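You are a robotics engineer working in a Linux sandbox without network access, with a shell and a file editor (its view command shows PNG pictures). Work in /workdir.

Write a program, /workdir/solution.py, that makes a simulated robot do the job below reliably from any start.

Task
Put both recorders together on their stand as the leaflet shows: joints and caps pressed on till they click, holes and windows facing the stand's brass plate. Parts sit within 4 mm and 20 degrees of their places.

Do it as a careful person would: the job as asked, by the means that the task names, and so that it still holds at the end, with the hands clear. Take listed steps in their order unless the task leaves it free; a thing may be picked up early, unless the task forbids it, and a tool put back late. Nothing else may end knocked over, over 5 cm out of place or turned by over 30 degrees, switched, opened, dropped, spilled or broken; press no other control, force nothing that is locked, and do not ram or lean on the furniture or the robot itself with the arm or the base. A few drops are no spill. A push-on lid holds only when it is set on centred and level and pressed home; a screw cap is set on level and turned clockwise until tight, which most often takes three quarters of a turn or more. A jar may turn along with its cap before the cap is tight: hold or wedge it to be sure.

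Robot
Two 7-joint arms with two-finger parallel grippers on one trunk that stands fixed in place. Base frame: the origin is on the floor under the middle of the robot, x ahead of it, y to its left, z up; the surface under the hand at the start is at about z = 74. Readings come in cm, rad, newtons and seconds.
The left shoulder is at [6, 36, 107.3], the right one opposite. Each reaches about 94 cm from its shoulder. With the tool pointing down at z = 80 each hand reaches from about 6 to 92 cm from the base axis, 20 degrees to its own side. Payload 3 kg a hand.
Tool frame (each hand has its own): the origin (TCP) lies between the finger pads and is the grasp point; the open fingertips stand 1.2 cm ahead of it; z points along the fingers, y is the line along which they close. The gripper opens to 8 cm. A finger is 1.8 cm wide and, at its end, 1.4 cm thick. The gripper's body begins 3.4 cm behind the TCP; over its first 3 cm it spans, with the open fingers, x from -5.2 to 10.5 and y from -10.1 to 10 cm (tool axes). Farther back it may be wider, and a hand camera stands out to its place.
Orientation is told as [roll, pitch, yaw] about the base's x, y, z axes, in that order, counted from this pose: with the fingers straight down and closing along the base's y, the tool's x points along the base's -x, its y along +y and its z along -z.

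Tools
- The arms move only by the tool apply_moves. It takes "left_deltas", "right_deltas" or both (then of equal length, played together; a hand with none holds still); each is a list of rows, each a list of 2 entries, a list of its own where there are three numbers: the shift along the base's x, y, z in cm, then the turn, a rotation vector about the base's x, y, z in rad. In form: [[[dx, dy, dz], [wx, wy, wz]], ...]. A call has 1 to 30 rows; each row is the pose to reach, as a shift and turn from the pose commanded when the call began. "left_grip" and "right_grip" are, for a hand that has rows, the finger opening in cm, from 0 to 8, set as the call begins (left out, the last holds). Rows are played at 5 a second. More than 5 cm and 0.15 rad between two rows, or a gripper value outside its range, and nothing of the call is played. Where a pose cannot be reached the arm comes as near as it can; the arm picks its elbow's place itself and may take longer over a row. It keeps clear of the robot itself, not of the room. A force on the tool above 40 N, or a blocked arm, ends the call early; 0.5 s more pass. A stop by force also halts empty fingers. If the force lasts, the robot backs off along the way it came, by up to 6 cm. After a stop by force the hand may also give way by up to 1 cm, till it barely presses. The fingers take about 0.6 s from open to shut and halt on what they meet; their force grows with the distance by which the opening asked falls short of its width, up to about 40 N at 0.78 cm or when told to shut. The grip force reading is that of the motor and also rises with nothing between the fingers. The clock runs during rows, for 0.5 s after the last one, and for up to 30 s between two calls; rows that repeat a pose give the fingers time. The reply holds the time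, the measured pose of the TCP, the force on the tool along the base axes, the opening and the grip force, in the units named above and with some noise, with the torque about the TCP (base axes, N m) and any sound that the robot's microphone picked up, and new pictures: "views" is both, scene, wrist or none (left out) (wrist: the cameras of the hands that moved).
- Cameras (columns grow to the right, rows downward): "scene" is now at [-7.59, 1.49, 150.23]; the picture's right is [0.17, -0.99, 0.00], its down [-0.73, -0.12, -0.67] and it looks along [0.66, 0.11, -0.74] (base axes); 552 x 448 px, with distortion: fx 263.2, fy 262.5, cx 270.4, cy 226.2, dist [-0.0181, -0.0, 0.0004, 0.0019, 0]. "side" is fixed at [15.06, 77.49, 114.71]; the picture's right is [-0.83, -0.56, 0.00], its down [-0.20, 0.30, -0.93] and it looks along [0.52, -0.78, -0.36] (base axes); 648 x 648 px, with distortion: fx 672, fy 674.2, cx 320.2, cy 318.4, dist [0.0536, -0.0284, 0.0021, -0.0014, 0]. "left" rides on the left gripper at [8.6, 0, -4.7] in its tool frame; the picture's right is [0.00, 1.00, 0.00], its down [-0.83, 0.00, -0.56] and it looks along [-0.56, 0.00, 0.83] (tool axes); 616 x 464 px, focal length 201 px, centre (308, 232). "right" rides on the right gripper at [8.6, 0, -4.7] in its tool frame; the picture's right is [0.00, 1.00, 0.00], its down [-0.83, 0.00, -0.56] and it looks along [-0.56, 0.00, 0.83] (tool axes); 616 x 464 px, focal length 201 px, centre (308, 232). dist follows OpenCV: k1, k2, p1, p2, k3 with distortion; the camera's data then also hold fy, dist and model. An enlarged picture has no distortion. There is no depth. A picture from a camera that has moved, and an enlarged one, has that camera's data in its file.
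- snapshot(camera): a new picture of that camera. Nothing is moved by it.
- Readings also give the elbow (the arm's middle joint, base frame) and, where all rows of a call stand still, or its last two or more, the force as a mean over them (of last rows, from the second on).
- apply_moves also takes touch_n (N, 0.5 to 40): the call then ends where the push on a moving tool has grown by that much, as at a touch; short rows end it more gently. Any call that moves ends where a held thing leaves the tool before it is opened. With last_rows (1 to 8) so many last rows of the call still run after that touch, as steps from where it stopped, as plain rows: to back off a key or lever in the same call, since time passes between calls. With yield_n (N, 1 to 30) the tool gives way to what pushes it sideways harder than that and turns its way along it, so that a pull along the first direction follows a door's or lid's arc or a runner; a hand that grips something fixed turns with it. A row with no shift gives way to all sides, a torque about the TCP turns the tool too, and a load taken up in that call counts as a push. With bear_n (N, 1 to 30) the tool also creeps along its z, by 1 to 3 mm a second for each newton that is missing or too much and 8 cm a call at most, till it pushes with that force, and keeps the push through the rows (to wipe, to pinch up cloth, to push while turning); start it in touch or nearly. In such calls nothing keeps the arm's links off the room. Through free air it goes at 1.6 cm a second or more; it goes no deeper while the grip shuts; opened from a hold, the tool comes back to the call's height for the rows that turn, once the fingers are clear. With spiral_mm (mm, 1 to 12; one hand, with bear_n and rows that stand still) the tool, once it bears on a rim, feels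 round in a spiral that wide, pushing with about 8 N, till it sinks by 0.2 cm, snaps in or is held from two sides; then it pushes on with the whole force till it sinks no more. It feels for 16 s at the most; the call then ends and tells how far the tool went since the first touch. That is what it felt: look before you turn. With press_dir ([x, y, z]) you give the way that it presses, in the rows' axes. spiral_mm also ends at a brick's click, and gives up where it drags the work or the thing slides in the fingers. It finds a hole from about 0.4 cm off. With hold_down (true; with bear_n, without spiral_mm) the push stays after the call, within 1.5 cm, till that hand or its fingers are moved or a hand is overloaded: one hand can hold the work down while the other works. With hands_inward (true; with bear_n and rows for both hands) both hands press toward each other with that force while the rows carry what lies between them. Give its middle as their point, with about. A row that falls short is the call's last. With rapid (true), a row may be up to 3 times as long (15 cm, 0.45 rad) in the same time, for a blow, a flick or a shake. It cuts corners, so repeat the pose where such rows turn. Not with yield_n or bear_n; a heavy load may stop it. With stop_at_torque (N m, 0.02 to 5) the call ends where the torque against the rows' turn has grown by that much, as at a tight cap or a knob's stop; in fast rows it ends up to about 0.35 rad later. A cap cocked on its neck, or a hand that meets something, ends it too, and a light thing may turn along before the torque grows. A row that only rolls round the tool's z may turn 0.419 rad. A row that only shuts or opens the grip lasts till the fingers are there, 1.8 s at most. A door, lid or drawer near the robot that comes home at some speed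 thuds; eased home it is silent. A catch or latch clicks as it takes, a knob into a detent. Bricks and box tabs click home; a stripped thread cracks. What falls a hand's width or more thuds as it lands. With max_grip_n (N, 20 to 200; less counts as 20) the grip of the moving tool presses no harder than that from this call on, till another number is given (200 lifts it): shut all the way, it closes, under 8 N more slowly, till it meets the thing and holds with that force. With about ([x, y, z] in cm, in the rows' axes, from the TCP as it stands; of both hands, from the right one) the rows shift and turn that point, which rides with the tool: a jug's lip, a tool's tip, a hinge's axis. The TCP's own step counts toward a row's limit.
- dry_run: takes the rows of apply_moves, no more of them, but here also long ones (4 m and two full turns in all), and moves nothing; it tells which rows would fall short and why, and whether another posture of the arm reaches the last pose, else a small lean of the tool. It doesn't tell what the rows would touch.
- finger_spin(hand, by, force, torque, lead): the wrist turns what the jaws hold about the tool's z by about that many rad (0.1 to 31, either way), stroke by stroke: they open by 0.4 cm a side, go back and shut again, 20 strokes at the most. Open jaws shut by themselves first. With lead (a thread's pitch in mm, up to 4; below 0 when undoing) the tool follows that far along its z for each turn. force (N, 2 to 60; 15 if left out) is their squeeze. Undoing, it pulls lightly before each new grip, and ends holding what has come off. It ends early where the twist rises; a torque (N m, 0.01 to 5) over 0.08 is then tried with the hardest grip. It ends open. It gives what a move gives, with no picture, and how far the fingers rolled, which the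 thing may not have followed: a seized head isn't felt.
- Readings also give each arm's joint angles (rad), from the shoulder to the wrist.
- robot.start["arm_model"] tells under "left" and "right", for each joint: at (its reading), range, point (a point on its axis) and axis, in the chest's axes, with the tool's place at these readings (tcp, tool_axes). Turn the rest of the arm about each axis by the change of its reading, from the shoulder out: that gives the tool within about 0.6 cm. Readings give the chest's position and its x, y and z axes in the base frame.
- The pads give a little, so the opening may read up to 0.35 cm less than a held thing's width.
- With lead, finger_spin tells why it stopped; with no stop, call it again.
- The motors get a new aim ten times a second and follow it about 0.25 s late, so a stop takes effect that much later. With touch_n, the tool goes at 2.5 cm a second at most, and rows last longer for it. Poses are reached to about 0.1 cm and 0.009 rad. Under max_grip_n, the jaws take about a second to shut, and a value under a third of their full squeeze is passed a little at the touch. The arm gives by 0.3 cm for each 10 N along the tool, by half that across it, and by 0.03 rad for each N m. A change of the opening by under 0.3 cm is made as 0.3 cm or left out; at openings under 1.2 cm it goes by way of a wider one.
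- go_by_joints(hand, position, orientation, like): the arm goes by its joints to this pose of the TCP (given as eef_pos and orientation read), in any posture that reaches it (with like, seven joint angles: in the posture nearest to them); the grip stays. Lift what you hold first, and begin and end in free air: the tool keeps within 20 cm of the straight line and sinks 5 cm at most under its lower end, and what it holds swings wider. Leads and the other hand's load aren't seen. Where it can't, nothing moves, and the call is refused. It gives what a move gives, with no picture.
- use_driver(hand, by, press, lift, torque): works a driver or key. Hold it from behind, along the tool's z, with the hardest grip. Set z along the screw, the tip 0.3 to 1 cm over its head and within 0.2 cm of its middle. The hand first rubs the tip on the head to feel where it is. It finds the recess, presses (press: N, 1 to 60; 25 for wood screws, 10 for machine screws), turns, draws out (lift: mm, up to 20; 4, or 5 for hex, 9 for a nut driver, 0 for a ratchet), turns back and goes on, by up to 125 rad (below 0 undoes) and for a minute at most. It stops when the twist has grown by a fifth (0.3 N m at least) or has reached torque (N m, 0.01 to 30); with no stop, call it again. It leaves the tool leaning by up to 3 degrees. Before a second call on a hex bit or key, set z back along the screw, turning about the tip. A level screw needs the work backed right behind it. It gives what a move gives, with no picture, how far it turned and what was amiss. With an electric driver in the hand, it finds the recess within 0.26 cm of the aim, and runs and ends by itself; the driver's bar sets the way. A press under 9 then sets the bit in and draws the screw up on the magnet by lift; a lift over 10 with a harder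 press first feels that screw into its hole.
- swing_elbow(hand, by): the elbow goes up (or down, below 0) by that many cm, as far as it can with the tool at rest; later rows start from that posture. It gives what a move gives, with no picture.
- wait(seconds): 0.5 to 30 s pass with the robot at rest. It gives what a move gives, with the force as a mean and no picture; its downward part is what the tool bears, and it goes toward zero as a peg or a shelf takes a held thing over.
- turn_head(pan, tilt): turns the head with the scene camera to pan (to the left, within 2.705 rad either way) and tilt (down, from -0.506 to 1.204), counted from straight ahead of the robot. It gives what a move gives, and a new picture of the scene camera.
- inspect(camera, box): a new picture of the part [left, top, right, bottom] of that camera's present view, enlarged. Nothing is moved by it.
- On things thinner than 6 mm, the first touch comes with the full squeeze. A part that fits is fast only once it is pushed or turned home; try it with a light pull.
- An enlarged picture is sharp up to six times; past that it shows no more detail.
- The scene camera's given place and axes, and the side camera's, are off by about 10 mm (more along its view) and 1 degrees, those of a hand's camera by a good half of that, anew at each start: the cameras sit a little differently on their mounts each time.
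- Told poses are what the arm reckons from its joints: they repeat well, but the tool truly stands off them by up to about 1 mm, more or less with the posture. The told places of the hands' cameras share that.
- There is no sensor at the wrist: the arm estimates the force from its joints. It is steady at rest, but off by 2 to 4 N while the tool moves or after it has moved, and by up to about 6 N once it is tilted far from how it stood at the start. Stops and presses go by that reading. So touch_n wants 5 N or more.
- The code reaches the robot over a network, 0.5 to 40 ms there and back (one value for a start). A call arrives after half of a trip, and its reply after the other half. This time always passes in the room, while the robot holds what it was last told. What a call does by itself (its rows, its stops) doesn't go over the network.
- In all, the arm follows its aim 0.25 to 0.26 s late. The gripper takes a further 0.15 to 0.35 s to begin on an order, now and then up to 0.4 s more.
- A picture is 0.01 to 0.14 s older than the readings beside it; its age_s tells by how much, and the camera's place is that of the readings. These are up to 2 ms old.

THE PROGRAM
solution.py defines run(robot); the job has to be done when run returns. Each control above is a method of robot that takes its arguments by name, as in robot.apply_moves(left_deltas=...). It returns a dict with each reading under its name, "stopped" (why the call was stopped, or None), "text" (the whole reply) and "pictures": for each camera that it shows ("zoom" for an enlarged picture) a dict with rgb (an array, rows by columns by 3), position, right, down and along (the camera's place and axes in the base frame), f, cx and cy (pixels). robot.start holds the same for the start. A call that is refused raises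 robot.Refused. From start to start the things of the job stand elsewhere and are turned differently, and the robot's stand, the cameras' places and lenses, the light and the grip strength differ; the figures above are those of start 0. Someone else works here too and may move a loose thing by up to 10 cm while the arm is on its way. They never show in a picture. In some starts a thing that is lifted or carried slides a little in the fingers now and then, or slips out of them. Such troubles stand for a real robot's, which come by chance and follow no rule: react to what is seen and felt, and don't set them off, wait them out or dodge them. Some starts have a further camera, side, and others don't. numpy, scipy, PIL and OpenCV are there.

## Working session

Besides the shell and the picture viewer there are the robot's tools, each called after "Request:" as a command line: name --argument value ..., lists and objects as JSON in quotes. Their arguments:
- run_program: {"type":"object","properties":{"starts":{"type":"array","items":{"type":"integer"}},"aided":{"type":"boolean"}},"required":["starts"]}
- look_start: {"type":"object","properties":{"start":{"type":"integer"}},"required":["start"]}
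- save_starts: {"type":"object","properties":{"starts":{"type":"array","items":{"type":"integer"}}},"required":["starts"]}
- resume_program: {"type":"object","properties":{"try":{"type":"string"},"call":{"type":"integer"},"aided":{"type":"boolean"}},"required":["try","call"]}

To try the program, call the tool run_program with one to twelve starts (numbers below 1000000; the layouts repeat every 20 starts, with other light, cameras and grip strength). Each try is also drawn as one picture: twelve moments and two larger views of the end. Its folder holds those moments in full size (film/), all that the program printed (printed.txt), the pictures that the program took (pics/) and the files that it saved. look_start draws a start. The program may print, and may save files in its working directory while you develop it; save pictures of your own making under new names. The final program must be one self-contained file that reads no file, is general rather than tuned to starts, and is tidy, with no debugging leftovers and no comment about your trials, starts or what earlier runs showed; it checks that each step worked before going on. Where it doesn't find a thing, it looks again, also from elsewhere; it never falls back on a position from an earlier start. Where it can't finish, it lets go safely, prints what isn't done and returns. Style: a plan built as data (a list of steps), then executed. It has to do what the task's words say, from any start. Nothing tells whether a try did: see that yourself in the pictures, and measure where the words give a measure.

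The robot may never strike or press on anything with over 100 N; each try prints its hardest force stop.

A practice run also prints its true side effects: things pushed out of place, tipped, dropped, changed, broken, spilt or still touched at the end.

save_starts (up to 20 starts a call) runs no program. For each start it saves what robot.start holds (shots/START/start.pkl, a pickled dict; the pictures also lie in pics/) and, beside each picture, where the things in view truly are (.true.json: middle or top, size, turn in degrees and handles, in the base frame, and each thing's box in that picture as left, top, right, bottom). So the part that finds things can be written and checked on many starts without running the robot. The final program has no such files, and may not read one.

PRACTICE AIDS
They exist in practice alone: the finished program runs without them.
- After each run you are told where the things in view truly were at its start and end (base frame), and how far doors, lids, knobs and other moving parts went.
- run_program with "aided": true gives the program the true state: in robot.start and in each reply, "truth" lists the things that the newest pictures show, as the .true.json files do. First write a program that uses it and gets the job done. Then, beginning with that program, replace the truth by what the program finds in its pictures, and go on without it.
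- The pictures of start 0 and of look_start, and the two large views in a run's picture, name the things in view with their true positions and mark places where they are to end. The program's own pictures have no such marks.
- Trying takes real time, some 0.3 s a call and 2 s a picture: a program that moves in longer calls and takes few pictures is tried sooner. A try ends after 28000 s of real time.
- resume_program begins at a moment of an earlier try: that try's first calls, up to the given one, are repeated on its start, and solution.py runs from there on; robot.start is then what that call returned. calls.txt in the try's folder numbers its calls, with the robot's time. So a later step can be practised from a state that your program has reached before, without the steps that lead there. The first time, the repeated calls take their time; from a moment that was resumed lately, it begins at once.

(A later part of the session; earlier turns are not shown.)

```bash
cd /workdir; cat src/35_things.py src/40_vision.py
```

```text
# ---------------------------------------------------------------- the things of the job

TABLE = 74.0
STAND_TOP = 2.6


def held_by_ends(grasp):
    return abs(grasp[2, 1]) > 0.9


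class Thing:
    """A thing in the room: its looks, the obstacles it makes, and its pose once it is found."""

    def __init__(self, name, shape, blocks=(), pivot=0.0):
        self.name, self.shape, self.blocks = name, shape, list(blocks)
        self.pivot = pivot      # height on its axis about which turns are told
        self.bearer = None      # the hand or the stand with which it moves
        self.local = None       # its pose on the bearer, or in the room if it has none
        self.marks = True       # whether its turn about its axis is known
        self.tally = np.zeros((2, 3))   # by kind, its edge points that the last fit bore out, and that were in sight

    @property
    def pose(self):
        return self.bearer.pose @ self.local if self.bearer else self.local

    @pose.setter
    def pose(self, P):
        self.local = inv(self.bearer.pose) @ P if self.bearer else P

    def pass_to(self, bearer):
        self.bearer, self.pose = bearer, self.pose

    @property
    def support(self):
        return self.tally[0].sum() / (self.tally[1].sum() + 2)

    @property
    def middle(self):
        return at(self.pose, self.pivot * Z)

    def solids(self, P=None):
        P = self.pose if P is None else P
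        return [] if P is None else [(P @ place, half, is_round) for place, half, is_round in self.blocks]


class Part(Thing):
    """A recorder part: z runs from its lower end up its axis, and its holes or window face along x."""

    def __init__(self, name, profile, sites, holes=(), window=None, beak=None):
        shape = Shape()
        shape.lathe(profile)
        if beak:                # above this height it is not round
            shape.cones = [cone for cone in shape.cones if cone[3] < beak]
            shape.creases = shape.creases[shape.creases[:, 2] < beak]
        self.profile = np.array(profile, float)[:, :2]
        self.length, self.radius = self.profile.max(0)
        self.sites = sites      # heights at which the pads get a good hold
        for z, raised, rings in holes:
            shape.hole(z, self.radius_at(z) + raised, rings)
        if window:
            height, half_width, low, high, inside, outside = window
            shape.patch((height, 0, (low + high) / 2), Y * half_width, Z * (high - low) / 2, inside, outside, mark=True)
        self.keyed = bool(holes or window)
        cuts = np.linspace(0, self.length, int(self.length / 4.6) + 2 + self.keyed)
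        blocks = [drum(pose(), self.radius_at(np.linspace(a, b, 40)).max(), a, b) for a, b in zip(cuts, cuts[1:])]
        super().__init__(name, shape, blocks, self.length / 2)
        self.marks = False

    @property
    def ends(self):
        return apply(self.pose, [0 * Z, self.length * Z])

    def radius_at(self, z):
        return np.interp(z, self.profile[:, 0] + np.arange(len(self.profile)) * 1e-6, self.profile[:, 1], 0, 0)

    def opening(self, grasp=np.eye(4)):
        """The fingers' gap for going round it."""
        return 0.8 + (self.length if held_by_ends(grasp) else 2 * self.radius)

    def width_at(self, grasp):
        return self.length if held_by_ends(grasp) else 2 * self.radius_at(grasp[2, 3] + np.linspace(-0.7, 0.7, 15)).max()

    def balls(self):
        z = np.linspace(0.6, self.length - 0.6, int(self.length / 0.9) + 1)
        radii = self.radius_at(z[:, None] + np.linspace(-0.6, 0.6, 7)).max(1)
        return np.c_[np.zeros((len(z), 2)), z, radii]


def make_parts():
    B, C, K, H = BROWN, CREAM, BLACK, HOLLOW

    def ringed(radius, width=0.158):
        return [(radius, K, C), (radius + width, C, B)]

    return [
        Part("cream body",
             [(0, 0, H), (0, .4, K), (0, 1.22, K), (.22, 1.22, K), (1.0, .905, C), (2.62, .8, C), (3.23, .995, C),
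              (4.02, .995, C), (4.44, .815, C), (15.69, .955, C), (15.69, .745, CORK), (16.9, .745, CORK),
              (16.9, 0, CORK)],
             sites=(7.3, 9.5, 11.9, 14.6),
             holes=[(3.62, 0, [(.246, K, C)])] + [(5.835 + 1.558 * k, 0, [(.293, K, C)]) for k in range(6)]),
        Part("cream head",
             [(0, 0, H), (0, .705, K), (0, 1.015, K), (.21, 1.157, K), (1.22, 1.157, K), (1.64, 1.024, C),
              (1.95, .98, C), (5.76, .93, K), (6.0, 1.096, K), (6.685, 1.096, K), (6.785, .894, K), (7.54, .874, K),
              (8.9, .577, K), (8.9, 0, K)],
             sites=(0.8, 2.9, 3.78, 6.35), window=(.96, .422, 3.625, 5.544, K, C), beak=7.5),
        Part("cream cap",
             [(0, 0, H), (0, .936, C), (0, 1.132, C), (2.556, 1.086, C), (2.7, .927, C), (2.7, 0, C)],
             sites=(0.3, 1.35, 2.3)),
        Part("brown foot",
             [(0, 0, H), (0, .528, C), (0, 1.6, C), (.41, 1.6, C), (1.206, 1.144, B), (2.98, .947, B), (3.59, 1.068, B),
              (4.095, 1.349, B), (5.49, 1.349, C), (5.8, 1.204, C), (5.8, .907, H), (5.8, 0, H)],
             sites=(2.5, 4.8), holes=[(4.74, 0, ringed(.23, .122))]),
        Part("brown body",
             [(0, 0, CORK), (0, .793, CORK), (1.275, .793, B), (1.275, .976, B), (16.4, 1.177, B), (16.4, .977, CORK),
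              (18, .977, CORK), (18, 0, CORK)],
             sites=(6.3, 8.4, 10.5, 12.5, 15.3),
             holes=[(z, .04, ringed(r)) for z, r in ((3.275, .185), (5.285, .26), (7.295, .211), (9.51, .286),
                                                     (11.53, .286), (13.55, .236))]),
        Part("brown head",
             [(0, 0, H), (0, 1.065, C), (0, 1.3, C), (.305, 1.556, C), (1.73, 1.556, C), (2.216, 1.343, B),
              (2.61, 1.242, B), (7.595, 1.196, C), (7.985, 1.484, C), (8.8, 1.484, C), (8.9, 1.229, C),
              (10.02, 1.183, C), (11.7, .833, C), (11.7, 0, C)],
             sites=(1.05, 3.7, 5.15, 8.55), window=(1.272, .559, 4.79, 6.823, C, B), beak=10.0),
        Part("brown cap",
             [(0, 0, H), (0, 1.244, B), (0, 1.472, B), (3.36, 1.413, B), (3.5, 1.26, B), (3.5, 0, B)],
             sites=(0.5, 1.75, 2.8))]


PEGS = {"thin peg": (5.01, 0.795, 0.327), "thick peg": (-5.01, 0.795, 0.427)}   # x and y on the stand, radius
PEG_HEIGHT = 3.15


def make_stand(covered=()):
    """The stand's frame lies on the table, with the brass plate toward -y; covered pegs are left out."""
    shape = Shape()
    shape.slab(10.0, 4.485, 0.72, STAND_TOP + 0.03, 0.25, WOOD, WOOD)
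    shape.patch((0, -3.215, STAND_TOP + 0.03), X * 3.02, Y * 0.713, BRASS, WOOD)
    blocks = [box(shift(z=STAND_TOP / 2), (20, 9, STAND_TOP))]
    for x, y, radius in (peg for name, peg in PEGS.items() if name not in covered):
        low, top = STAND_TOP + 0.03, STAND_TOP + PEG_HEIGHT
        shape.lathe([(low, 0, CORK), (low, radius, CORK), (top - 0.1, radius, CORK), (top, radius - 0.1, CORK),
                     (top, 0, CORK)], (x, y, 0))
        blocks.append(drum(shift(x, y), radius, low, top))
    return Thing("stand", shape, blocks, STAND_TOP)


def make_board(name, cradles):
    """A parts board; cradles are (x, y, half the gap between the two posts, their height)."""
    shape = Shape()
    shape.slab(9.5, 11.0, 0, 0.6, 0, SLATE, CORK)
    posts = [box(shift(x + side * (gap + 0.2), y, height / 2), (0.4, 0.8, height))
             for x, y, gap, height in cradles for side in (1, -1)]
    return Thing(name, shape, [box(shift(z=0.3), (19, 22, 0.6))] + posts)


def make_boards():
    return [make_board("sopranino board", [(5.96, -3.0, .87, 2.4), (5.96, 5.2, .96, 2.4),
                                           (-5.04, 1.8, 1.0, 2.4), (-5.04, 4.75, .97, 2.4)]),
            make_board("descant board", [(-4.53, -6.0, 1.04, 2.7), (-4.53, 4.9, 1.18, 2.7),
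                                         (4.46, 1.8, 1.27, 2.7), (4.46, 5.5, 1.23, 2.7)])]


def make_fingers(gap):
    """What a hand's camera sees of its own pads and of the edge of the hand, in the tool frame."""
    shape = Shape()
    for side in (1, -1):
        def line(a, b, normal_a, normal_b, into, colour, count):
            ends = [np.array([x, side * (y + gap / 2), z]) for x, y, z in (a, b)]
            shape.line(*ends, normal_a, normal_b, into, BLACK, colour, count)

        line((.875, .967, -.3), (.875, .965, .62), X, X, -side * Y, PALE, 8)
        line((.7, .802, -.678), (-.6, .802, -.678), -Z, -Z, -side * Y, PALE, 6)
        line((.875, .2, .922), (.875, .85, .922), X, Z, -Z, BLACK, 5)
        line((-.716, .2, -.678), (-.716, .75, -.678), -Z, -X, X, BLACK, 5)
        for colour, points in ((BLACK, product([.875], (.2, .5, .85), (-.45, .15, .75))),
                               (BLACK, product((-.5, .3), (.2, .7), [-.678])),
                               (PALE, product([.875], [1.17], (-.4, -.1, .2, .5))),
                               (PALE, product((-.3, .4), (1.05, 1.3), [-.8]))):
            shape.sample([(x, side * (y + gap / 2), z) for x, y, z in points], X, colour)
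    shape.line((1.615, -3.5, -3.536), (1.615, 3.5, -3.536), X, Z, -Z, PALE, PALE, 16, weight=0.5)
    return Thing("fingers", shape)


# ---------------------------------------------------------------- pictures and edge fitting

def signature(rgb):
    """Log brightness and two log colour ratios."""
    g = np.log(np.asarray(rgb, np.float32) + 8)
    return np.stack([g.mean(-1), g[..., 0] - g[..., 1], g[..., 2] - g[..., 1]], -1)


class View:
    """A picture without distortion, and where it was taken from."""

    def __init__(self, picture, told, error, white):
        self.rgb = np.asarray(picture["rgb"], np.float32)
        self.f, self.centre = picture["f"], np.array([picture["cx"], picture["cy"]]) - 0.5
        self.told, self.error = told, error     # the camera's pose as reckoned, and what corrects its mount
        self.slack = np.eye(4)                  # what corrects this one picture
        self.white = white                      # the table top's signature in this camera
        self.screens = []                       # obstacles that may hide things, each with its owner

    @property
    def pose(self):
        return self.told @ self.error @ self.slack

    def pixels(self, local):
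        return self.f * local[..., :2] / np.maximum(local[..., 2:], 1e-3) + self.centre

    def project(self, points):
        return self.pixels(apply(inv(self.pose), points))

    def inside(self, uv, border=2):
        return ((uv > border) & (uv < np.array(self.rgb.shape[1::-1]) - 1 - border)).all(-1)

    def colours(self, uv):
        flat = uv.reshape(len(uv), -1, 2).astype(np.float32)
        return cv2.remap(self.rgb, flat, None, cv2.INTER_LINEAR, borderMode=cv2.BORDER_REPLICATE).reshape(*uv.shape[:-1], 3)

    def screened(self, points, owner=None):
        return screened(self.pose[:3, 3], points, [solid for thing, solid in self.screens if thing is not owner])


def screened(eyes, points, solids):
    """Which of the points lie behind one of the solids, these taken as boxes."""
    if not solids or not len(points):
        return np.zeros(len(points), bool)
    back = inv(np.array([P for P, _, _ in solids]))
    half = np.array([half * ([0.85, 0.85, 1] if is_round else 1) for _, half, is_round in solids])[:, None]
    eye = apply(back, np.atleast_2d(eyes))
    ray = apply(back, points) - eye + 1e-9
    enter, leave = ((-half * np.sign(ray) - eye) / ray).max(-1), ((half * np.sign(ray) - eye) / ray).min(-1)
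    return ((enter < leave) & (enter > 0) & ((1 - enter) * norm(ray, axis=-1) > 0.05)).any(0)


class Lines:
    """Short lines across a thing's edges in a view, with the evidence for an edge along each."""
    STEPS = np.arange(-24, 25)

    def __init__(self, view, thing, reach):
        self.view, self.thing = view, thing
        to_camera = inv(view.pose) @ thing.pose
        eye = inv(to_camera)[:3, 3]
        rows = thing.shape.edges(eye, thing.marks)
        self.index = np.flatnonzero(rows[:, 10])
        local = apply(to_camera, rows[self.index, :3])
        self.index = self.index[view.inside(view.pixels(local), 5) & (local[:, 2] > 1)]
        self.index = self.index[~view.screened(apply(thing.pose, rows[self.index, :3]), thing)]
        rows = rows[self.index]
        self.points, self.weight, self.kind = rows[:, :3], rows[:, 10], rows[:, 11]
        if not len(rows):
            return
        local = apply(to_camera, self.points)
        self.start = view.pixels(local)
        along, inward = (view.pixels(apply(to_camera, self.points + 0.01 * rows[:, k:k + 3])) - self.start for k in (3, 6))
        along = unit(along)
        self.normal = along[:, ::-1] * [1, -1]
        self.normal *= -np.sign((self.normal * inward).sum(1, keepdims=True) + 1e-12)
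        scale = view.f / local[:, 2]
        self.step = np.maximum(0.5, reach * scale / 20)
        self.size = self.step / scale
        sideways = np.linspace(-1, 1, 5) * np.clip(0.09 * scale, 1, 6)[:, None]
        uv = (self.start[:, None, None] + (self.step[:, None] * self.STEPS)[..., None, None] * self.normal[:, None, None]
              + sideways[:, None, :, None] * along[:, None, None])
        rgb = view.colours(uv).mean(2)
        slope = gaussian_filter1d(rgb, 1.5, axis=1, order=1, mode="nearest") * 3.8
        grey = slope.mean(-1)
        self.strength = (np.hypot(grey, 2.5 * norm(slope - grey[..., None], axis=-1))
                         / (rgb.mean(-1).mean(1, keepdims=True) + 40))
        within = signature(rgb[:, np.maximum(np.arange(len(self.STEPS)) - 4, 0)])
        expected = self.palette(to_camera, eye)[rows[:, 9].astype(int)][:, None]
        mismatch = np.nan_to_num((((within - expected) / [0.5, 0.09, 0.09]) ** 2).sum(-1), nan=1.0)
        s = self.strength
        peak = np.pad((s[:, 1:-1] >= s[:, :-2]) & (s[:, 1:-1] > s[:, 2:]), ((0, 0), (1, 1)))
        self.evidence = peak * s ** 2 / (s ** 2 + 0.07 ** 2) * (0.25 + 0.75 * np.exp(-mismatch / 2))
        below, above = np.roll(s, 1, 1), np.roll(s, -1, 1)
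        self.place = self.STEPS + peak * np.clip((above - below) / (2 * (2 * s - above - below) + 1e-9), -0.5, 0.5)

    def palette(self, to_camera, eye):
        """The thing's colours as this picture shows them."""
        samples = self.thing.shape.samples
        uv = self.view.pixels(apply(to_camera, samples[:, :3]))
        good = self.view.inside(uv) & ((unit(eye - samples[:, :3]) * samples[:, 3:6]).sum(1) > 0.4)
        good[good] = ~self.view.screened(apply(self.thing.pose, samples[good, :3]), self.thing)
        palette = np.full((HOLLOW + 1, 3), np.nan)
        for colour in np.unique(samples[good, 6]).astype(int):
            palette[colour] = np.median(signature(self.view.colours(uv[good & (samples[:, 6] == colour)])), 0)
        return palette

    def linearised(self):
        """Where the edges now lie along the lines (in steps), and how that changes with thing and camera."""
        view = self.view
        to_camera = inv(view.pose) @ self.thing.pose
        local = apply(to_camera, self.points)
        place = ((view.pixels(local) - self.start) * self.normal).sum(1) / self.step
        g = np.c_[self.normal, -(self.normal * local[:, :2]).sum(1) / local[:, 2]] * (view.f / local[:, 2] / self.step)[:, None]
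        own = g @ to_camera[:3, :3]
        return place, np.c_[own, np.cross(self.points - self.thing.pivot * Z, own)], -np.c_[g, np.cross(local, g)]

    def matched(self, place, width):
        """For each line, the offset to the edge that most likely belongs to it, and the trust in it."""
        offset = self.place - place[:, None]
        likely = self.evidence * np.exp(-0.5 * (offset / width[:, None]) ** 2)
        best = likely.argmax(1)[:, None]
        return np.take_along_axis(offset, best, 1)[:, 0], np.take_along_axis(likely, best, 1)[:, 0]

    def tally(self):
        """For each kind of edge, how many of the lines bear it out, and how many there are."""
        borne = self.matched(self.linearised()[0], np.maximum(2.5, 0.035 / self.size))[1] > 0.2
        return np.array([np.bincount(self.kind.astype(int), counts, 3) for counts in (borne, np.ones(len(borne)))])

    def agreement(self, places, width):
        """The summed evidence for each of many sets of edge places."""
        table = gaussian_filter1d(self.evidence, width, axis=1, mode="constant") * width * 2.5
        column = np.clip(np.rint(places).astype(int) - self.STEPS[0], 0, len(self.STEPS) - 1)
        return np.minimum(table, 1)[np.arange(len(table)), column] @ self.weight


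def fit(pairs, doubts, reaches=(0.6, 0.25, 0.1), mounts=(0, 0), slack=(0.12, 0.002)):
    """Moves things and cameras till the edges agree in all (view, thing) pairs; returns the covariance.

    doubts tells how far off each thing may be, along and about its own axes; mounts tells the same for
    each camera's mount, and slack for each of several views."""
    errors = {id(view.error): (view.error, mounts) for view, _ in pairs}
    errors.update({id(view.slack): (view.slack, slack if len(dict(pairs)) > 1 else (0, 0)) for view, _ in pairs})
    blocks = {key: slice(6 * k, 6 * k + 6) for k, key in enumerate([*doubts, *errors])}
    doubt = np.concatenate([*doubts.values(), *(np.repeat(size, 3) for _, size in errors.values())]) + 1e-6
    total = np.zeros(len(doubt))

    def system(lines):
        place, by_thing, by_camera = lines.linearised()
        J = np.zeros((len(place), len(doubt)))
        J[:, blocks[lines.thing]] = by_thing
        J[:, blocks[id(lines.view.error)]] = J[:, blocks[id(lines.view.slack)]] = by_camera
        return place, J

    def advance(step):
        total[:] += step
        for thing in doubts:
            thing.pose = thing.pose @ shift(z=thing.pivot) @ twist(step[blocks[thing]]) @ shift(z=-thing.pivot)
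        for key, (error, _) in errors.items():
            error[:] = error @ twist(step[blocks[key]])

    def best_of_trials(found):
        rng, step = np.random.default_rng(0), np.zeros(len(doubt))
        linear = [(lines, system(lines)[1]) for lines in found]
        for spread, width in ((1.2, 3.0), (1.0, 2.0), (0.4, 1.5), (0.15, 1.2)):
            for block in blocks.values():
                touched = [(lines, J) for lines, J in linear if J[:, block].any()]
                if touched and doubt[block].max() > 0.03:
                    trials = np.tile(step, (500, 1))
                    varied = rng.random((499, 6)) < rng.uniform(0.15, 1, (499, 1))
                    trials[1:, block] += rng.normal(0, spread, (499, 6)) * doubt[block] * varied
                    score = sum(lines.agreement(trials @ J.T, width) for lines, J in touched)
                    step = trials[np.argmax(score - 0.5 * (((total + trials) / doubt) ** 2).sum(1))]
        return step

    for reach in reaches:
        found = [lines for lines in (Lines(view, thing, reach) for view, thing in pairs) if len(lines.points)]
        if reach > 0.3:
            advance(best_of_trials(found))
        for width in (5, 3.5, 2.5, 2):
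            H, b = np.diag(doubt ** -2.0), -total / doubt ** 2
            for lines in found:
                place, J = system(lines)
                offset, trust = lines.matched(place, np.maximum(width, 0.025 / lines.size))
                noise = np.hypot(0.02 / lines.size, np.maximum(0.4 / lines.step, 0.5))
                w = trust * lines.weight / noise ** 2 / max(1, len(place) / 60)
                H, b = H + J.T @ (J * w[:, None]), b + J.T @ (w * offset)
            advance(np.linalg.solve(H, b))
    for thing in doubts:
        thing.tally = sum((lines.tally() for lines in found if lines.thing is thing), np.zeros((2, 3)))
    return inv(H)


def fit_camera_to_fingers(pairs):
    """Corrects the error that the views share: by the dark pads on their pale fingers, then by their edges."""
    across, along = np.arange(-2.16, 2.2, 0.12), np.arange(-3.2, 3.2, 0.16)
    shifts = np.array(list(product(across, across, along)))
    contrast = -0.02 * (shifts ** 2).sum(1)
    for view, fingers in pairs:
        samples = fingers.shape.samples
        local = apply(inv(view.told) @ fingers.pose, samples[:, :3])
        for part in np.array_split(np.arange(len(shifts)), 4):
            level = signature(view.colours(view.pixels(local - shifts[part, None])))[..., 0]
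            contrast[part] += level[:, samples[:, 6] == PALE].mean(1) - level[:, samples[:, 6] == BLACK].mean(1)
    pairs[0][0].error[:] = pose(p=shifts[contrast.argmax()])
    for reaches in ((0.4, 0.25), (0.15, 0.1)):
        fit(pairs, {fingers: np.zeros(6) for _, fingers in pairs}, reaches, mounts=(0.15, 0.008), slack=(0, 0))
    return min(fingers.support for _, fingers in pairs) > 0.65
```

```bash
cd /workdir; cat src/45_search.py src/60_arm.py
```

```text
# ---------------------------------------------------------------- finding things by their colours

# Signatures of the materials against the table top: (colours that look so, mean, spread).
TONES = [([PALE], (-0.05, 0, 0), (0.3, 0.012, 0.016)), ([PALE], (-0.6, 0, -0.005), (0.3, 0.016, 0.022)),
         ([SLATE], (-0.8, -0.052, 0.076), (0.3, 0.018, 0.022)), ([BLACK], (-1.4, 0.005, 0.035), (0.25, 0.025, 0.035)),
         ([CORK], (-0.6, 0.195, -0.3), (0.3, 0.035, 0.045)), ([BRASS], (-0.6, 0.21, -0.65), (0.3, 0.04, 0.15)),
         ([WOOD], (-0.95, 0.27, -0.19), (0.22, 0.05, 0.055)), ([CREAM], (-0.2, 0.04, -0.093), (0.35, 0.016, 0.026)),
         ([BROWN], (-1.3, 0.28, -0.1), (0.28, 0.08, 0.04)), ([BROWN], (-0.8, 0.14, -0.06), (0.25, 0.04, 0.035)),
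         ([BROWN, HOLLOW], (-2.3, 0.33, -0.13), (0.4, 0.16, 0.08)),
         ([CREAM, HOLLOW], (-1.05, 0.05, -0.115), (0.3, 0.022, 0.035))]
SPOTS = np.array(list(product(np.arange(22, 98, 0.7), np.arange(-66, 66, 0.7), [TABLE + 2])))


class Scan(View):
    """A view in which things can be looked for by their colours."""

    def table_tone(self):
        uv = self.project(SPOTS[(SPOTS[:, 0] < 80) & (abs(SPOTS[:, 1]) < 50)] - 2 * Z)
        tones = signature(self.colours(uv[self.inside(uv)]))
        return np.median(tones[tones[:, 0] > np.percentile(tones[:, 0], 70) - 0.35], 0)

    @cached_property
    def maps(self):
        """A map for each colour: from -1 (not that colour) to 1, and 0 where unknown."""
        tones = cv2.split(signature(cv2.GaussianBlur(self.rgb, (0, 0), 0.8)))
        like, total = np.zeros((HOLLOW + 1,) + tones[0].shape, np.float32), 0.002
        for colours, means, spreads in TONES:
            off = sum(((tone - float(white + mean)) / spread) ** 2
                      for tone, white, mean, spread in zip(tones, self.white, means, spreads))
            one = cv2.pow(1 + off / 8, -5)
            like[colours] += one
            total += one
        maps = np.pad(np.clip(3 * like / total - 1, -1, 1), ((0, 0), (1, 1), (1, 1)))
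        for owner, solid in self.screens:
            if owner is None:
                maps[:, self.outline(solid)] = 0
        return maps

    def outline(self, solid):
        P, half, is_round = solid
        ring = rot(2, np.arange(12) * np.pi / 6)[:, :2, 0] if is_round else list(product((-1, 1), repeat=2))
        local = apply(inv(self.pose) @ P, np.array([(x, y, z) for x, y in ring for z in (-1, 1)]) * (half + 0.15))
        mask = np.zeros(np.add(self.rgb.shape[:2], 2), np.uint8)
        if local[:, 2].min() > 0.5:
            cv2.fillConvexPoly(mask, cv2.convexHull(np.int32(self.pixels(local) + 1.5)), 1)
        return mask > 0

    def account_for(self, thing):
        """Keeps the colours of a thing that is found from counting for another."""
        if not any(owner is thing for owner, _ in self.screens):
            self.screens += [(thing, solid) for solid in thing.solids()]
        for mask in map(self.outline, thing.solids()):
            if isinstance(thing, Part):
                self.maps[:, mask] = 0
            else:
                for colour in (BROWN, HOLLOW):
                    self.maps[colour, mask] = np.minimum(self.maps[colour, mask], 0.3)

    def lookup(self, maps, colours, local):
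        uv = np.clip(self.pixels(local) + 1.5, 0, np.array(maps.shape[:0:-1]) - 1).astype(np.int32)
        return maps[colours, uv[..., 1], uv[..., 0]]

    def nearby(self, colours, width, points):
        """The share of these colours within about width cm of each point, or -1 out of sight."""
        local = apply(inv(self.pose), points)
        size = int(width * self.f / norm(local, axis=1).min()) | 1
        share = cv2.blur(np.float32(self.maps[list(colours)].max(0) > 0), (size, size))
        return np.where(self.inside(self.pixels(local)), self.lookup(share[None], 0, local), -1)

    def score(self, samples, poses, least=0.0):
        """For each pose, the summed agreement of the samples that face the camera, and their summed weight."""
        to_camera, samples = np.float32(inv(self.pose) @ poses), np.float32(samples)
        local = apply(to_camera, samples[:, :3])
        eyes = -(to_camera[:, None, :3, 3] @ to_camera[:, :3, :3])[:, 0]
        facing = eyes @ samples[:, 3:6].T - (samples[:, :3] * samples[:, 3:6]).sum(1)
        facing = np.maximum(0, facing / norm(eyes - samples[:, :3].mean(0), axis=1, keepdims=True) - least)
        match = self.lookup(self.maps, samples[:, 6].astype(int), local)
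        return (facing * match).sum(1), (facing * (match != 0)).sum(1)


def colour_rating(thing, scans, poses, samples=None):
    """How well the thing's colours agree with the scans at each pose; without samples, the poses are alike."""
    in_sight = [samples] * len(scans)
    if samples is None:
        samples = thing.shape.samples
        in_sight = [samples[~thing.shape.hidden(samples[:, :3], at(inv(poses[0]), scan.pose[:3, 3]))] for scan in scans]
    match, weight = np.sum([scan.score(part, poses) for scan, part in zip(scans, in_sight)], 0)
    return match / (0.7 * weight + 0.06 * len(samples) * min(2, len(scans)))


def resting_poses(thing, scans, spots, rng):
    """Groups of poses in which the thing may rest at those of the spots that show its colours."""
    loose = isinstance(thing, Part)
    colours = np.bincount(thing.shape.samples[:, 6].astype(int))
    own = np.flatnonzero(colours > 0.1 * colours.sum()) if loose else [colours.argmax()]
    shares = np.array([scan.nearby(own, 2 if loose else 7, spots) for scan in scans])
    share = np.maximum(shares, 0).sum(0) / np.maximum(1, (shares >= 0).sum(0))
    on_table = np.max([scan.nearby((PALE, SLATE), 16, spots) for scan in scans], 0) > 0.15
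    seeds = rng.permutation(spots[(share > 0.3) & on_table] * [1, 1, 0])[:700 if loose else 400]
    turns = spin(np.arange(24) * np.pi / 12)
    groups = [turns @ shift(z=TABLE)]
    if loose:
        groups = [np.concatenate([turns @ frame(X, Z, (-thing.pivot, 0, TABLE + thing.radius + lift))
                                  for lift in (0.2, 1.2)]),
                  np.array([P for lift in (0, 0.6, STAND_TOP)
                            for P in (shift(z=TABLE + lift), frame(-Z, X, Z * (TABLE + lift + thing.length)))])]
    return [(pose(p=seeds)[:, None] @ group).reshape(-1, 4, 4) for group in groups]


def promising(thing, scans, poses, count, rng):
    """The best few of the poses, each unlike the others and nudged till its colours agree best."""
    if not len(poses):
        return []
    loose = isinstance(thing, Part)
    few = rng.permutation(thing.shape.samples)[:90 if loose else None]
    scores = np.concatenate([colour_rating(thing, scans, part, few) for part in np.array_split(poses, len(poses) // 2000 + 1)])
    middles, pointers = at(poses, thing.pivot * Z), poses[:, :3, 2 if loose else 0]
    spread = [0.4, 0.4, 0.4, 0.12 + 0.3 / thing.pivot, 0.12 + 0.3 / thing.pivot, 0] if loose else [1, 1, 0, 0, 0, 0.15]
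    found = []
    while len(found) < count and scores.max() > -9:
        best = scores.argmax()
        P = poses[best] @ shift(z=thing.pivot)
        scores[(norm(middles - middles[best], axis=1) < (2.5 if loose else 8))
               & (pointers @ pointers[best] > (0.6 if loose else 0.9))] = -9
        for scale in (1, 0.8, 0.6, 0.4, 0.3, 0.2):
            steps = np.vstack([np.zeros(6), rng.normal(0, scale, (100, 6)) * spread])
            trials = P @ pose(Rotation.from_rotvec(steps[:, 3:]).as_matrix(), steps[:, :3]) @ shift(z=-thing.pivot)
            P = P @ twist(steps[np.argsort(-colour_rating(thing, scans, trials))[:6]].mean(0))
        found.append(P @ shift(z=-thing.pivot))
    return found


def doubt_of(thing, cm):
    """A doubt in the thing's pose that moves its ends by about that many cm."""
    if isinstance(thing, Part):
        return cm * np.array([1, 1, 1, 1 / thing.pivot, 1 / thing.pivot, 0.5 * thing.marks])
    return cm * np.array([1, 1, 0, 0, 0, 0.1])


def settle(thing, scans, candidates, count=4):
    """Gives the thing the pose at which colours and edges agree best; tells whether that is convincing."""
    def use(slacks):
        for scan, slack in zip(scans, slacks):
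            scan.slack = slack

    rated, before = [], [scan.slack for scan in scans]
    for P in sorted(candidates, key=lambda P: -colour_rating(thing, scans, P[None])[0])[:count]:
        thing.pose = P
        use(slacks := np.array(before))
        fit([(scan, thing) for scan in scans], {thing: doubt_of(thing, 0.22)}, (0.5, 0.25))
        colour = colour_rating(thing, scans, thing.pose[None])[0]
        rated.append((colour + 1.5 * thing.support, colour, thing.pose, thing.tally, slacks))
    if not rated:
        return False
    _, colour, thing.pose, thing.tally, slacks = max(rated, key=lambda entry: entry[0])
    convincing = colour > 0.35 and thing.support > 0.7
    use(slacks if convincing and isinstance(thing, Part) and len(scans) < 4 else before)
    return convincing


def search(thing, scans, spots, rng, more=()):
    """Looks for the thing at the spots and at the further poses."""
    candidates = [P for poses, count in zip(resting_poses(thing, scans, spots, rng), (7, 3))
                  for P in promising(thing, scans, poses, count, rng)]
    return settle(thing, scans, [*candidates, *more])


def find_marks(part, scans):
    """Turns the part about its axis to where its holes or its window show; tells whether they do."""
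    marks, turns = part.shape.marks, part.pose @ spin(np.arange(120) * np.pi / 60)
    ratings = []
    for colour in np.unique(marks[:, 6]):
        samples = marks[marks[:, 6] == colour]
        match, weight = np.sum([scan.score(samples, turns, 0.4) for scan in scans], 0)
        ratings.append(match / (weight + 0.06 * len(samples)))
    rating = gaussian_filter1d(np.min(ratings, 0), 1.0, mode="wrap")
    before = part.pose
    part.pose, part.marks = turns[rating.argmax()], True
    fit([(scan, part) for scan in scans], {part: doubt_of(part, 0.1)}, (0.25, 0.1))
    borne, seen = part.tally[:, MARK]
    if rating.max() < 0.1 or borne < 0.6 * seen + 2:
        part.pose, part.marks = before, False
    return part.marks


# ---------------------------------------------------------------- one arm with its hand and camera

def near_to(way):
    """A rating for the ways to a camera."""
    return lambda ways: 6 * angle_between(ways, way)


class Arm:
    """Moves one arm clear of all that the cell knows of, and takes pictures with its camera."""

    def __init__(self, cell, name):
        self.cell, self.name = cell, name
        start = cell.reading
        self.kin = Kinematics(start["arm_model"][name], np.array(start["chest position"]))
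        self.side = np.sign(self.kin.shoulder[1])
        picture = start["pictures"][name]
        self.mount = inv(self.pose) @ frame(picture["along"], picture["right"], picture["position"])
        self.error = np.eye(4)      # the camera's true pose against that mount
        self.white = None           # the table top's signature in this camera
        self.focal, self.centre = picture["f"], np.array([picture["cx"], picture["cy"]])
        self.size = np.array(np.shape(picture["rgb"])[1::-1])
        postures = self.kin.postures(pose(TOOL_DOWN, self.kin.shoulder + [34, 2 * self.side, 5]))[1]
        self.rest = postures[np.argmin(self.strain(postures) + abs(postures[:, [0, 2, 4]]).sum(1))]

    def read(self, what):
        return np.array(self.cell.reading[f"{self.name}_{what}"], float)

    @property
    def pose(self):
        return from_angles(self.read("eef_pos"), self.read("orientation"))

    @property
    def q(self):
        return self.read("joint angles")

    @property
    def gap(self):
        return float(self.read("finger_gap"))

    @property
    def force(self):
        return self.read("mean force" if f"{self.name}_mean force" in self.cell.reading else "force")

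    @property
    def other(self):
        return next(arm for arm in self.cell.arms if arm is not self)

    @property
    def held(self):
        return next((part for part in self.cell.parts if part.bearer is self), None)

    def load(self):
        """The hand and what it holds, as balls in the tool frame."""
        balls = hand_balls(self.gap)
        return np.vstack([balls, carried(self.held.local, self.held.balls())]) if self.held else balls

    def balls(self, q=None, load=None):
        links = self.kin.links(self.q if q is None else q)
        return np.vstack([link_balls(self.kin, links), carried(links[3], self.load() if load is None else load)])

    def space(self, berth=0.0, reserved=()):
        """The room left by the other arm, where it stands and in the postures reserved for it."""
        others = np.vstack([self.other.balls(q) for q in (self.other.q, *reserved)])
        return Space(self.kin, self.load(), self.cell.solids(), others + [0, 0, 0, berth])

    def screens(self):
        """Boxes for the fingers, the hand and the links, which may hide things from a camera."""
        P, reach = self.pose, self.gap / 2
        boxes = [box(P @ shift(0, side * (reach + out), z), size) for side in (1, -1)
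                 for out, z, size in ((0.65, 0.15, (1.9, 1.5, 2.0)), (1.4, -2.2, (2.2, 2.4, 2.8)))]
        boxes += [box(P @ shift(z=-7), (5, 21, 7)), box(P @ shift(9, 0, -6), (4, 9, 4))]
        links = link_balls(self.kin, self.kin.links(self.q))
        return boxes + [box(pose(P[:3, :3], ball[:3]), [1.6 * ball[3]] * 3) for ball in links[7:]]

    # ---- judging moves

    def strain(self, q):
        """A cost for postures near the joints' stops, with a low elbow or with an upright upper arm."""
        elbow = at(self.kin.links(q)[0], self.kin.upper)
        return (10 * np.maximum(0, 0.45 - self.kin.room(q)) + 0.08 * np.maximum(0, 125 - elbow[..., 2])
                + 3 * np.maximum(0, 0.2 - abs(q[..., 1])))

    def rate(self, ways, gap, solids, margin=0.08):
        """What it costs to take the open hand along each way (a row of poses) while the other arm rests,
        and the posture to begin in."""
        space = Space(self.kin, hand_balls(gap, 0.4), solids, self.other.balls(self.other.rest, hand_balls(8)))
        costs, starts = np.full(len(ways), np.inf), np.zeros((len(ways), 7))
        room, middle = np.full(len(ways), SKIN), ways.shape[1] // 2
        for k in np.argsort(abs(np.arange(ways.shape[1]) - middle)):
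            free = room > margin
            room[free] = np.minimum(room[free], space.at_tool(ways[free, k]))
        free = np.flatnonzero(room > margin)
        index, q = self.kin.postures(ways[free, middle], 14)
        few = cheapest_each(index, self.strain(q), 3)
        index, q = free[index[few]], q[few]
        cost = 8 * np.maximum(0, margin + 0.35 - room[index])
        for k in (middle, -1, 0):
            there, reached = self.kin.follow(q, ways[index, k])
            spare = space.of_links(there)
            cost = cost + (self.strain(there) + np.maximum(0, 2.5 - spare)) / 3 + norm(there - q, axis=1)
            good = reached & (spare > 0.3) & (self.kin.room(there) > 0.06)
            index, q, cost, there = index[good], q[good], cost[good], there[good]
        best = cheapest_each(index, cost)
        costs[index[best]], starts[index[best]] = cost[best], there[best]
        return costs, starts

    # ---- moving

    def travel(self, goals):
        """Goes by the joints to the first of the postures to which there is a free way."""
        space = self.space()
        way = next(filter(None, (space.path(self.q, goal, self.cell.rng) for goal in goals)), None)
        if way is None:
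            raise NoWay(f"the {self.name} arm finds no free way")
        for stop in way:
            for q in np.linspace(self.q, stop, int(abs(stop - self.q).max() / 1.3) + 2)[1:]:
                self.swing(q)

    def swing(self, q, halvings=2):
        P = self.kin.tool(q)
        try:
            reply = self.cell.call("go_by_joints", hand=self.name, position=P[:3, 3].tolist(),
                                   orientation=to_angles(P), like=q.tolist())
        except self.cell.robot.Refused as refusal:
            if not halvings:
                raise NoWay(f"a move of the {self.name} arm was refused: {refusal}") from None
            self.swing((self.q + q) / 2, halvings - 1)
            return self.swing(q, halvings - 1)
        if reply["stopped"]:
            raise Trouble(f"the {self.name} arm was {reply['stopped']}")

    def park(self):
        """Goes aside and up, out of the other arm's way."""
        if abs(self.q - self.rest).max() > 0.15:
            try:
                self.travel([self.rest])
            except NoWay:
                self.other.travel([self.other.rest])
                self.travel([self.rest])

    def rows(self, steps, grip=None, **options):
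        """Plays shifts and turns, counted from the pose last commanded."""
        options[f"{self.name}_deltas"] = [[list(map(float, row[:3])), list(map(float, row[3:]))] for row in steps]
        if grip is not None:
            options[f"{self.name}_grip"] = float(grip)
        return self.cell.call("apply_moves", **options)

    def glide(self, P, pace=1.5, **options):
        """Goes straight to the pose P, by pace cm a row at the most; tells whether it got there unhindered."""
        now = self.pose
        way = np.r_[P[:3, 3] - now[:3, 3], rotvec(P[:3, :3] @ now[:3, :3].T)]
        count = min(29, int(max(norm(way[:3]) / pace, norm(way[3:]) / 0.08)) + 1)
        reply = self.rows(np.outer(np.r_[1:count + 1, count] / count, way), **options)
        return not reply["stopped"] and norm(self.pose[:3, 3] - P[:3, 3]) < 0.6

    def grip(self, gap):
        self.rows(np.zeros((5, 6)), gap)

    # ---- looking

    def picture(self, box):
        picture = self.cell.call("inspect", camera=self.name, box=[int(v) for v in box])["pictures"]["zoom"]
        scan = Scan(picture, self.pose @ self.mount, self.error, self.white)
        scan.screens = [(thing, solid) for thing in self.cell.things for solid in thing.solids()]
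        scan.screens += [(None, solid) for solid in self.screens()[:5] + self.other.screens()]
        return scan

    def look(self, points, margin=2.5):
        """An enlarged picture that holds the points with that many cm to spare."""
        local = apply(inv(self.pose @ self.mount @ self.error), np.atleast_2d(points))
        scale = self.focal / np.maximum(local[:, 2:], 2)
        uv = np.clip(local[:, :2] * scale + self.centre, 0, self.size)
        low, high = np.maximum(uv - margin * scale, 0).min(0), np.minimum(uv + margin * scale, self.size).max(0)
        half = self.size / 2 * np.clip(((high - low) / self.size).max(), 1 / 6, 1)
        middle = np.clip((low + high) / 2, half, self.size - half)
        return self.picture(np.r_[middle - half, middle + half])

    def bring_camera(self, points, distance, rating, reserved=()):
        """Takes the camera to a free place from which it sees the points, above all the first of them;
        rating gives a cost for each way from them to the camera."""
        rng, points = self.cell.rng, np.atleast_2d(points)
        ways = unit(rng.normal(size=(5000, 3)))
        eyes = points.mean(0) + ways * distance * rng.uniform(0.95, 1.25, (5000, 1))
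        solids = self.cell.solids() + self.other.screens()
        hidden = [screened(eyes, point + 1.8 * unit(eyes - point), solids) for point in points]
        costs = rating(ways) + 12 * hidden[0] + 10 * np.mean(hidden, 0)
        best = np.argsort(costs * rng.uniform(0.3, 1, 5000))[:900]
        ways, eyes, costs = ways[best], eyes[best], costs[best]
        poses = frame(-ways, rng.normal(size=ways.shape), eyes) @ pose(rot(0, -0.15)) @ inv(self.mount)
        space = self.space(2.5, reserved)
        free = space.at_tool(poses) > 2.5
        index, q = self.kin.postures(poses[free], 12)
        q = q[np.argsort(costs[free][index] + self.strain(q) + 0.5 * norm(q - self.q, axis=1)
                         + 0.5 * norm((q - self.rest)[:, :3], axis=1))]
        clear = (one for some in np.array_split(q, len(q) // 300 + 1) if len(some)
                 for one in some[(space.of_links(some) > 1) & (self.kin.room(some) > 0.1)])
        self.travel(islice(clear, 0, 200, 40))

    def look_at_fingers(self):
        """Finds where the camera truly sits from pictures of the hand's own pads; returns those pictures."""
        for aside in (0, 8, -12, -20):
            self.glide(moved(self.kin.tool(self.rest), aside * self.side * Y), pace=4)
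            pairs = []
            for gap in (2.5, 8.0):
                self.grip(gap)
                scan, fingers = self.picture(np.r_[self.centre - [150, -8], self.centre + [150, 232]]), make_fingers(self.gap)
                scan.screens, fingers.pose = [], self.pose
                pairs.append((scan, fingers))
            if fit_camera_to_fingers(pairs):
                return pairs
        raise Trouble(f"the {self.name} camera does not make out its own fingers")
```

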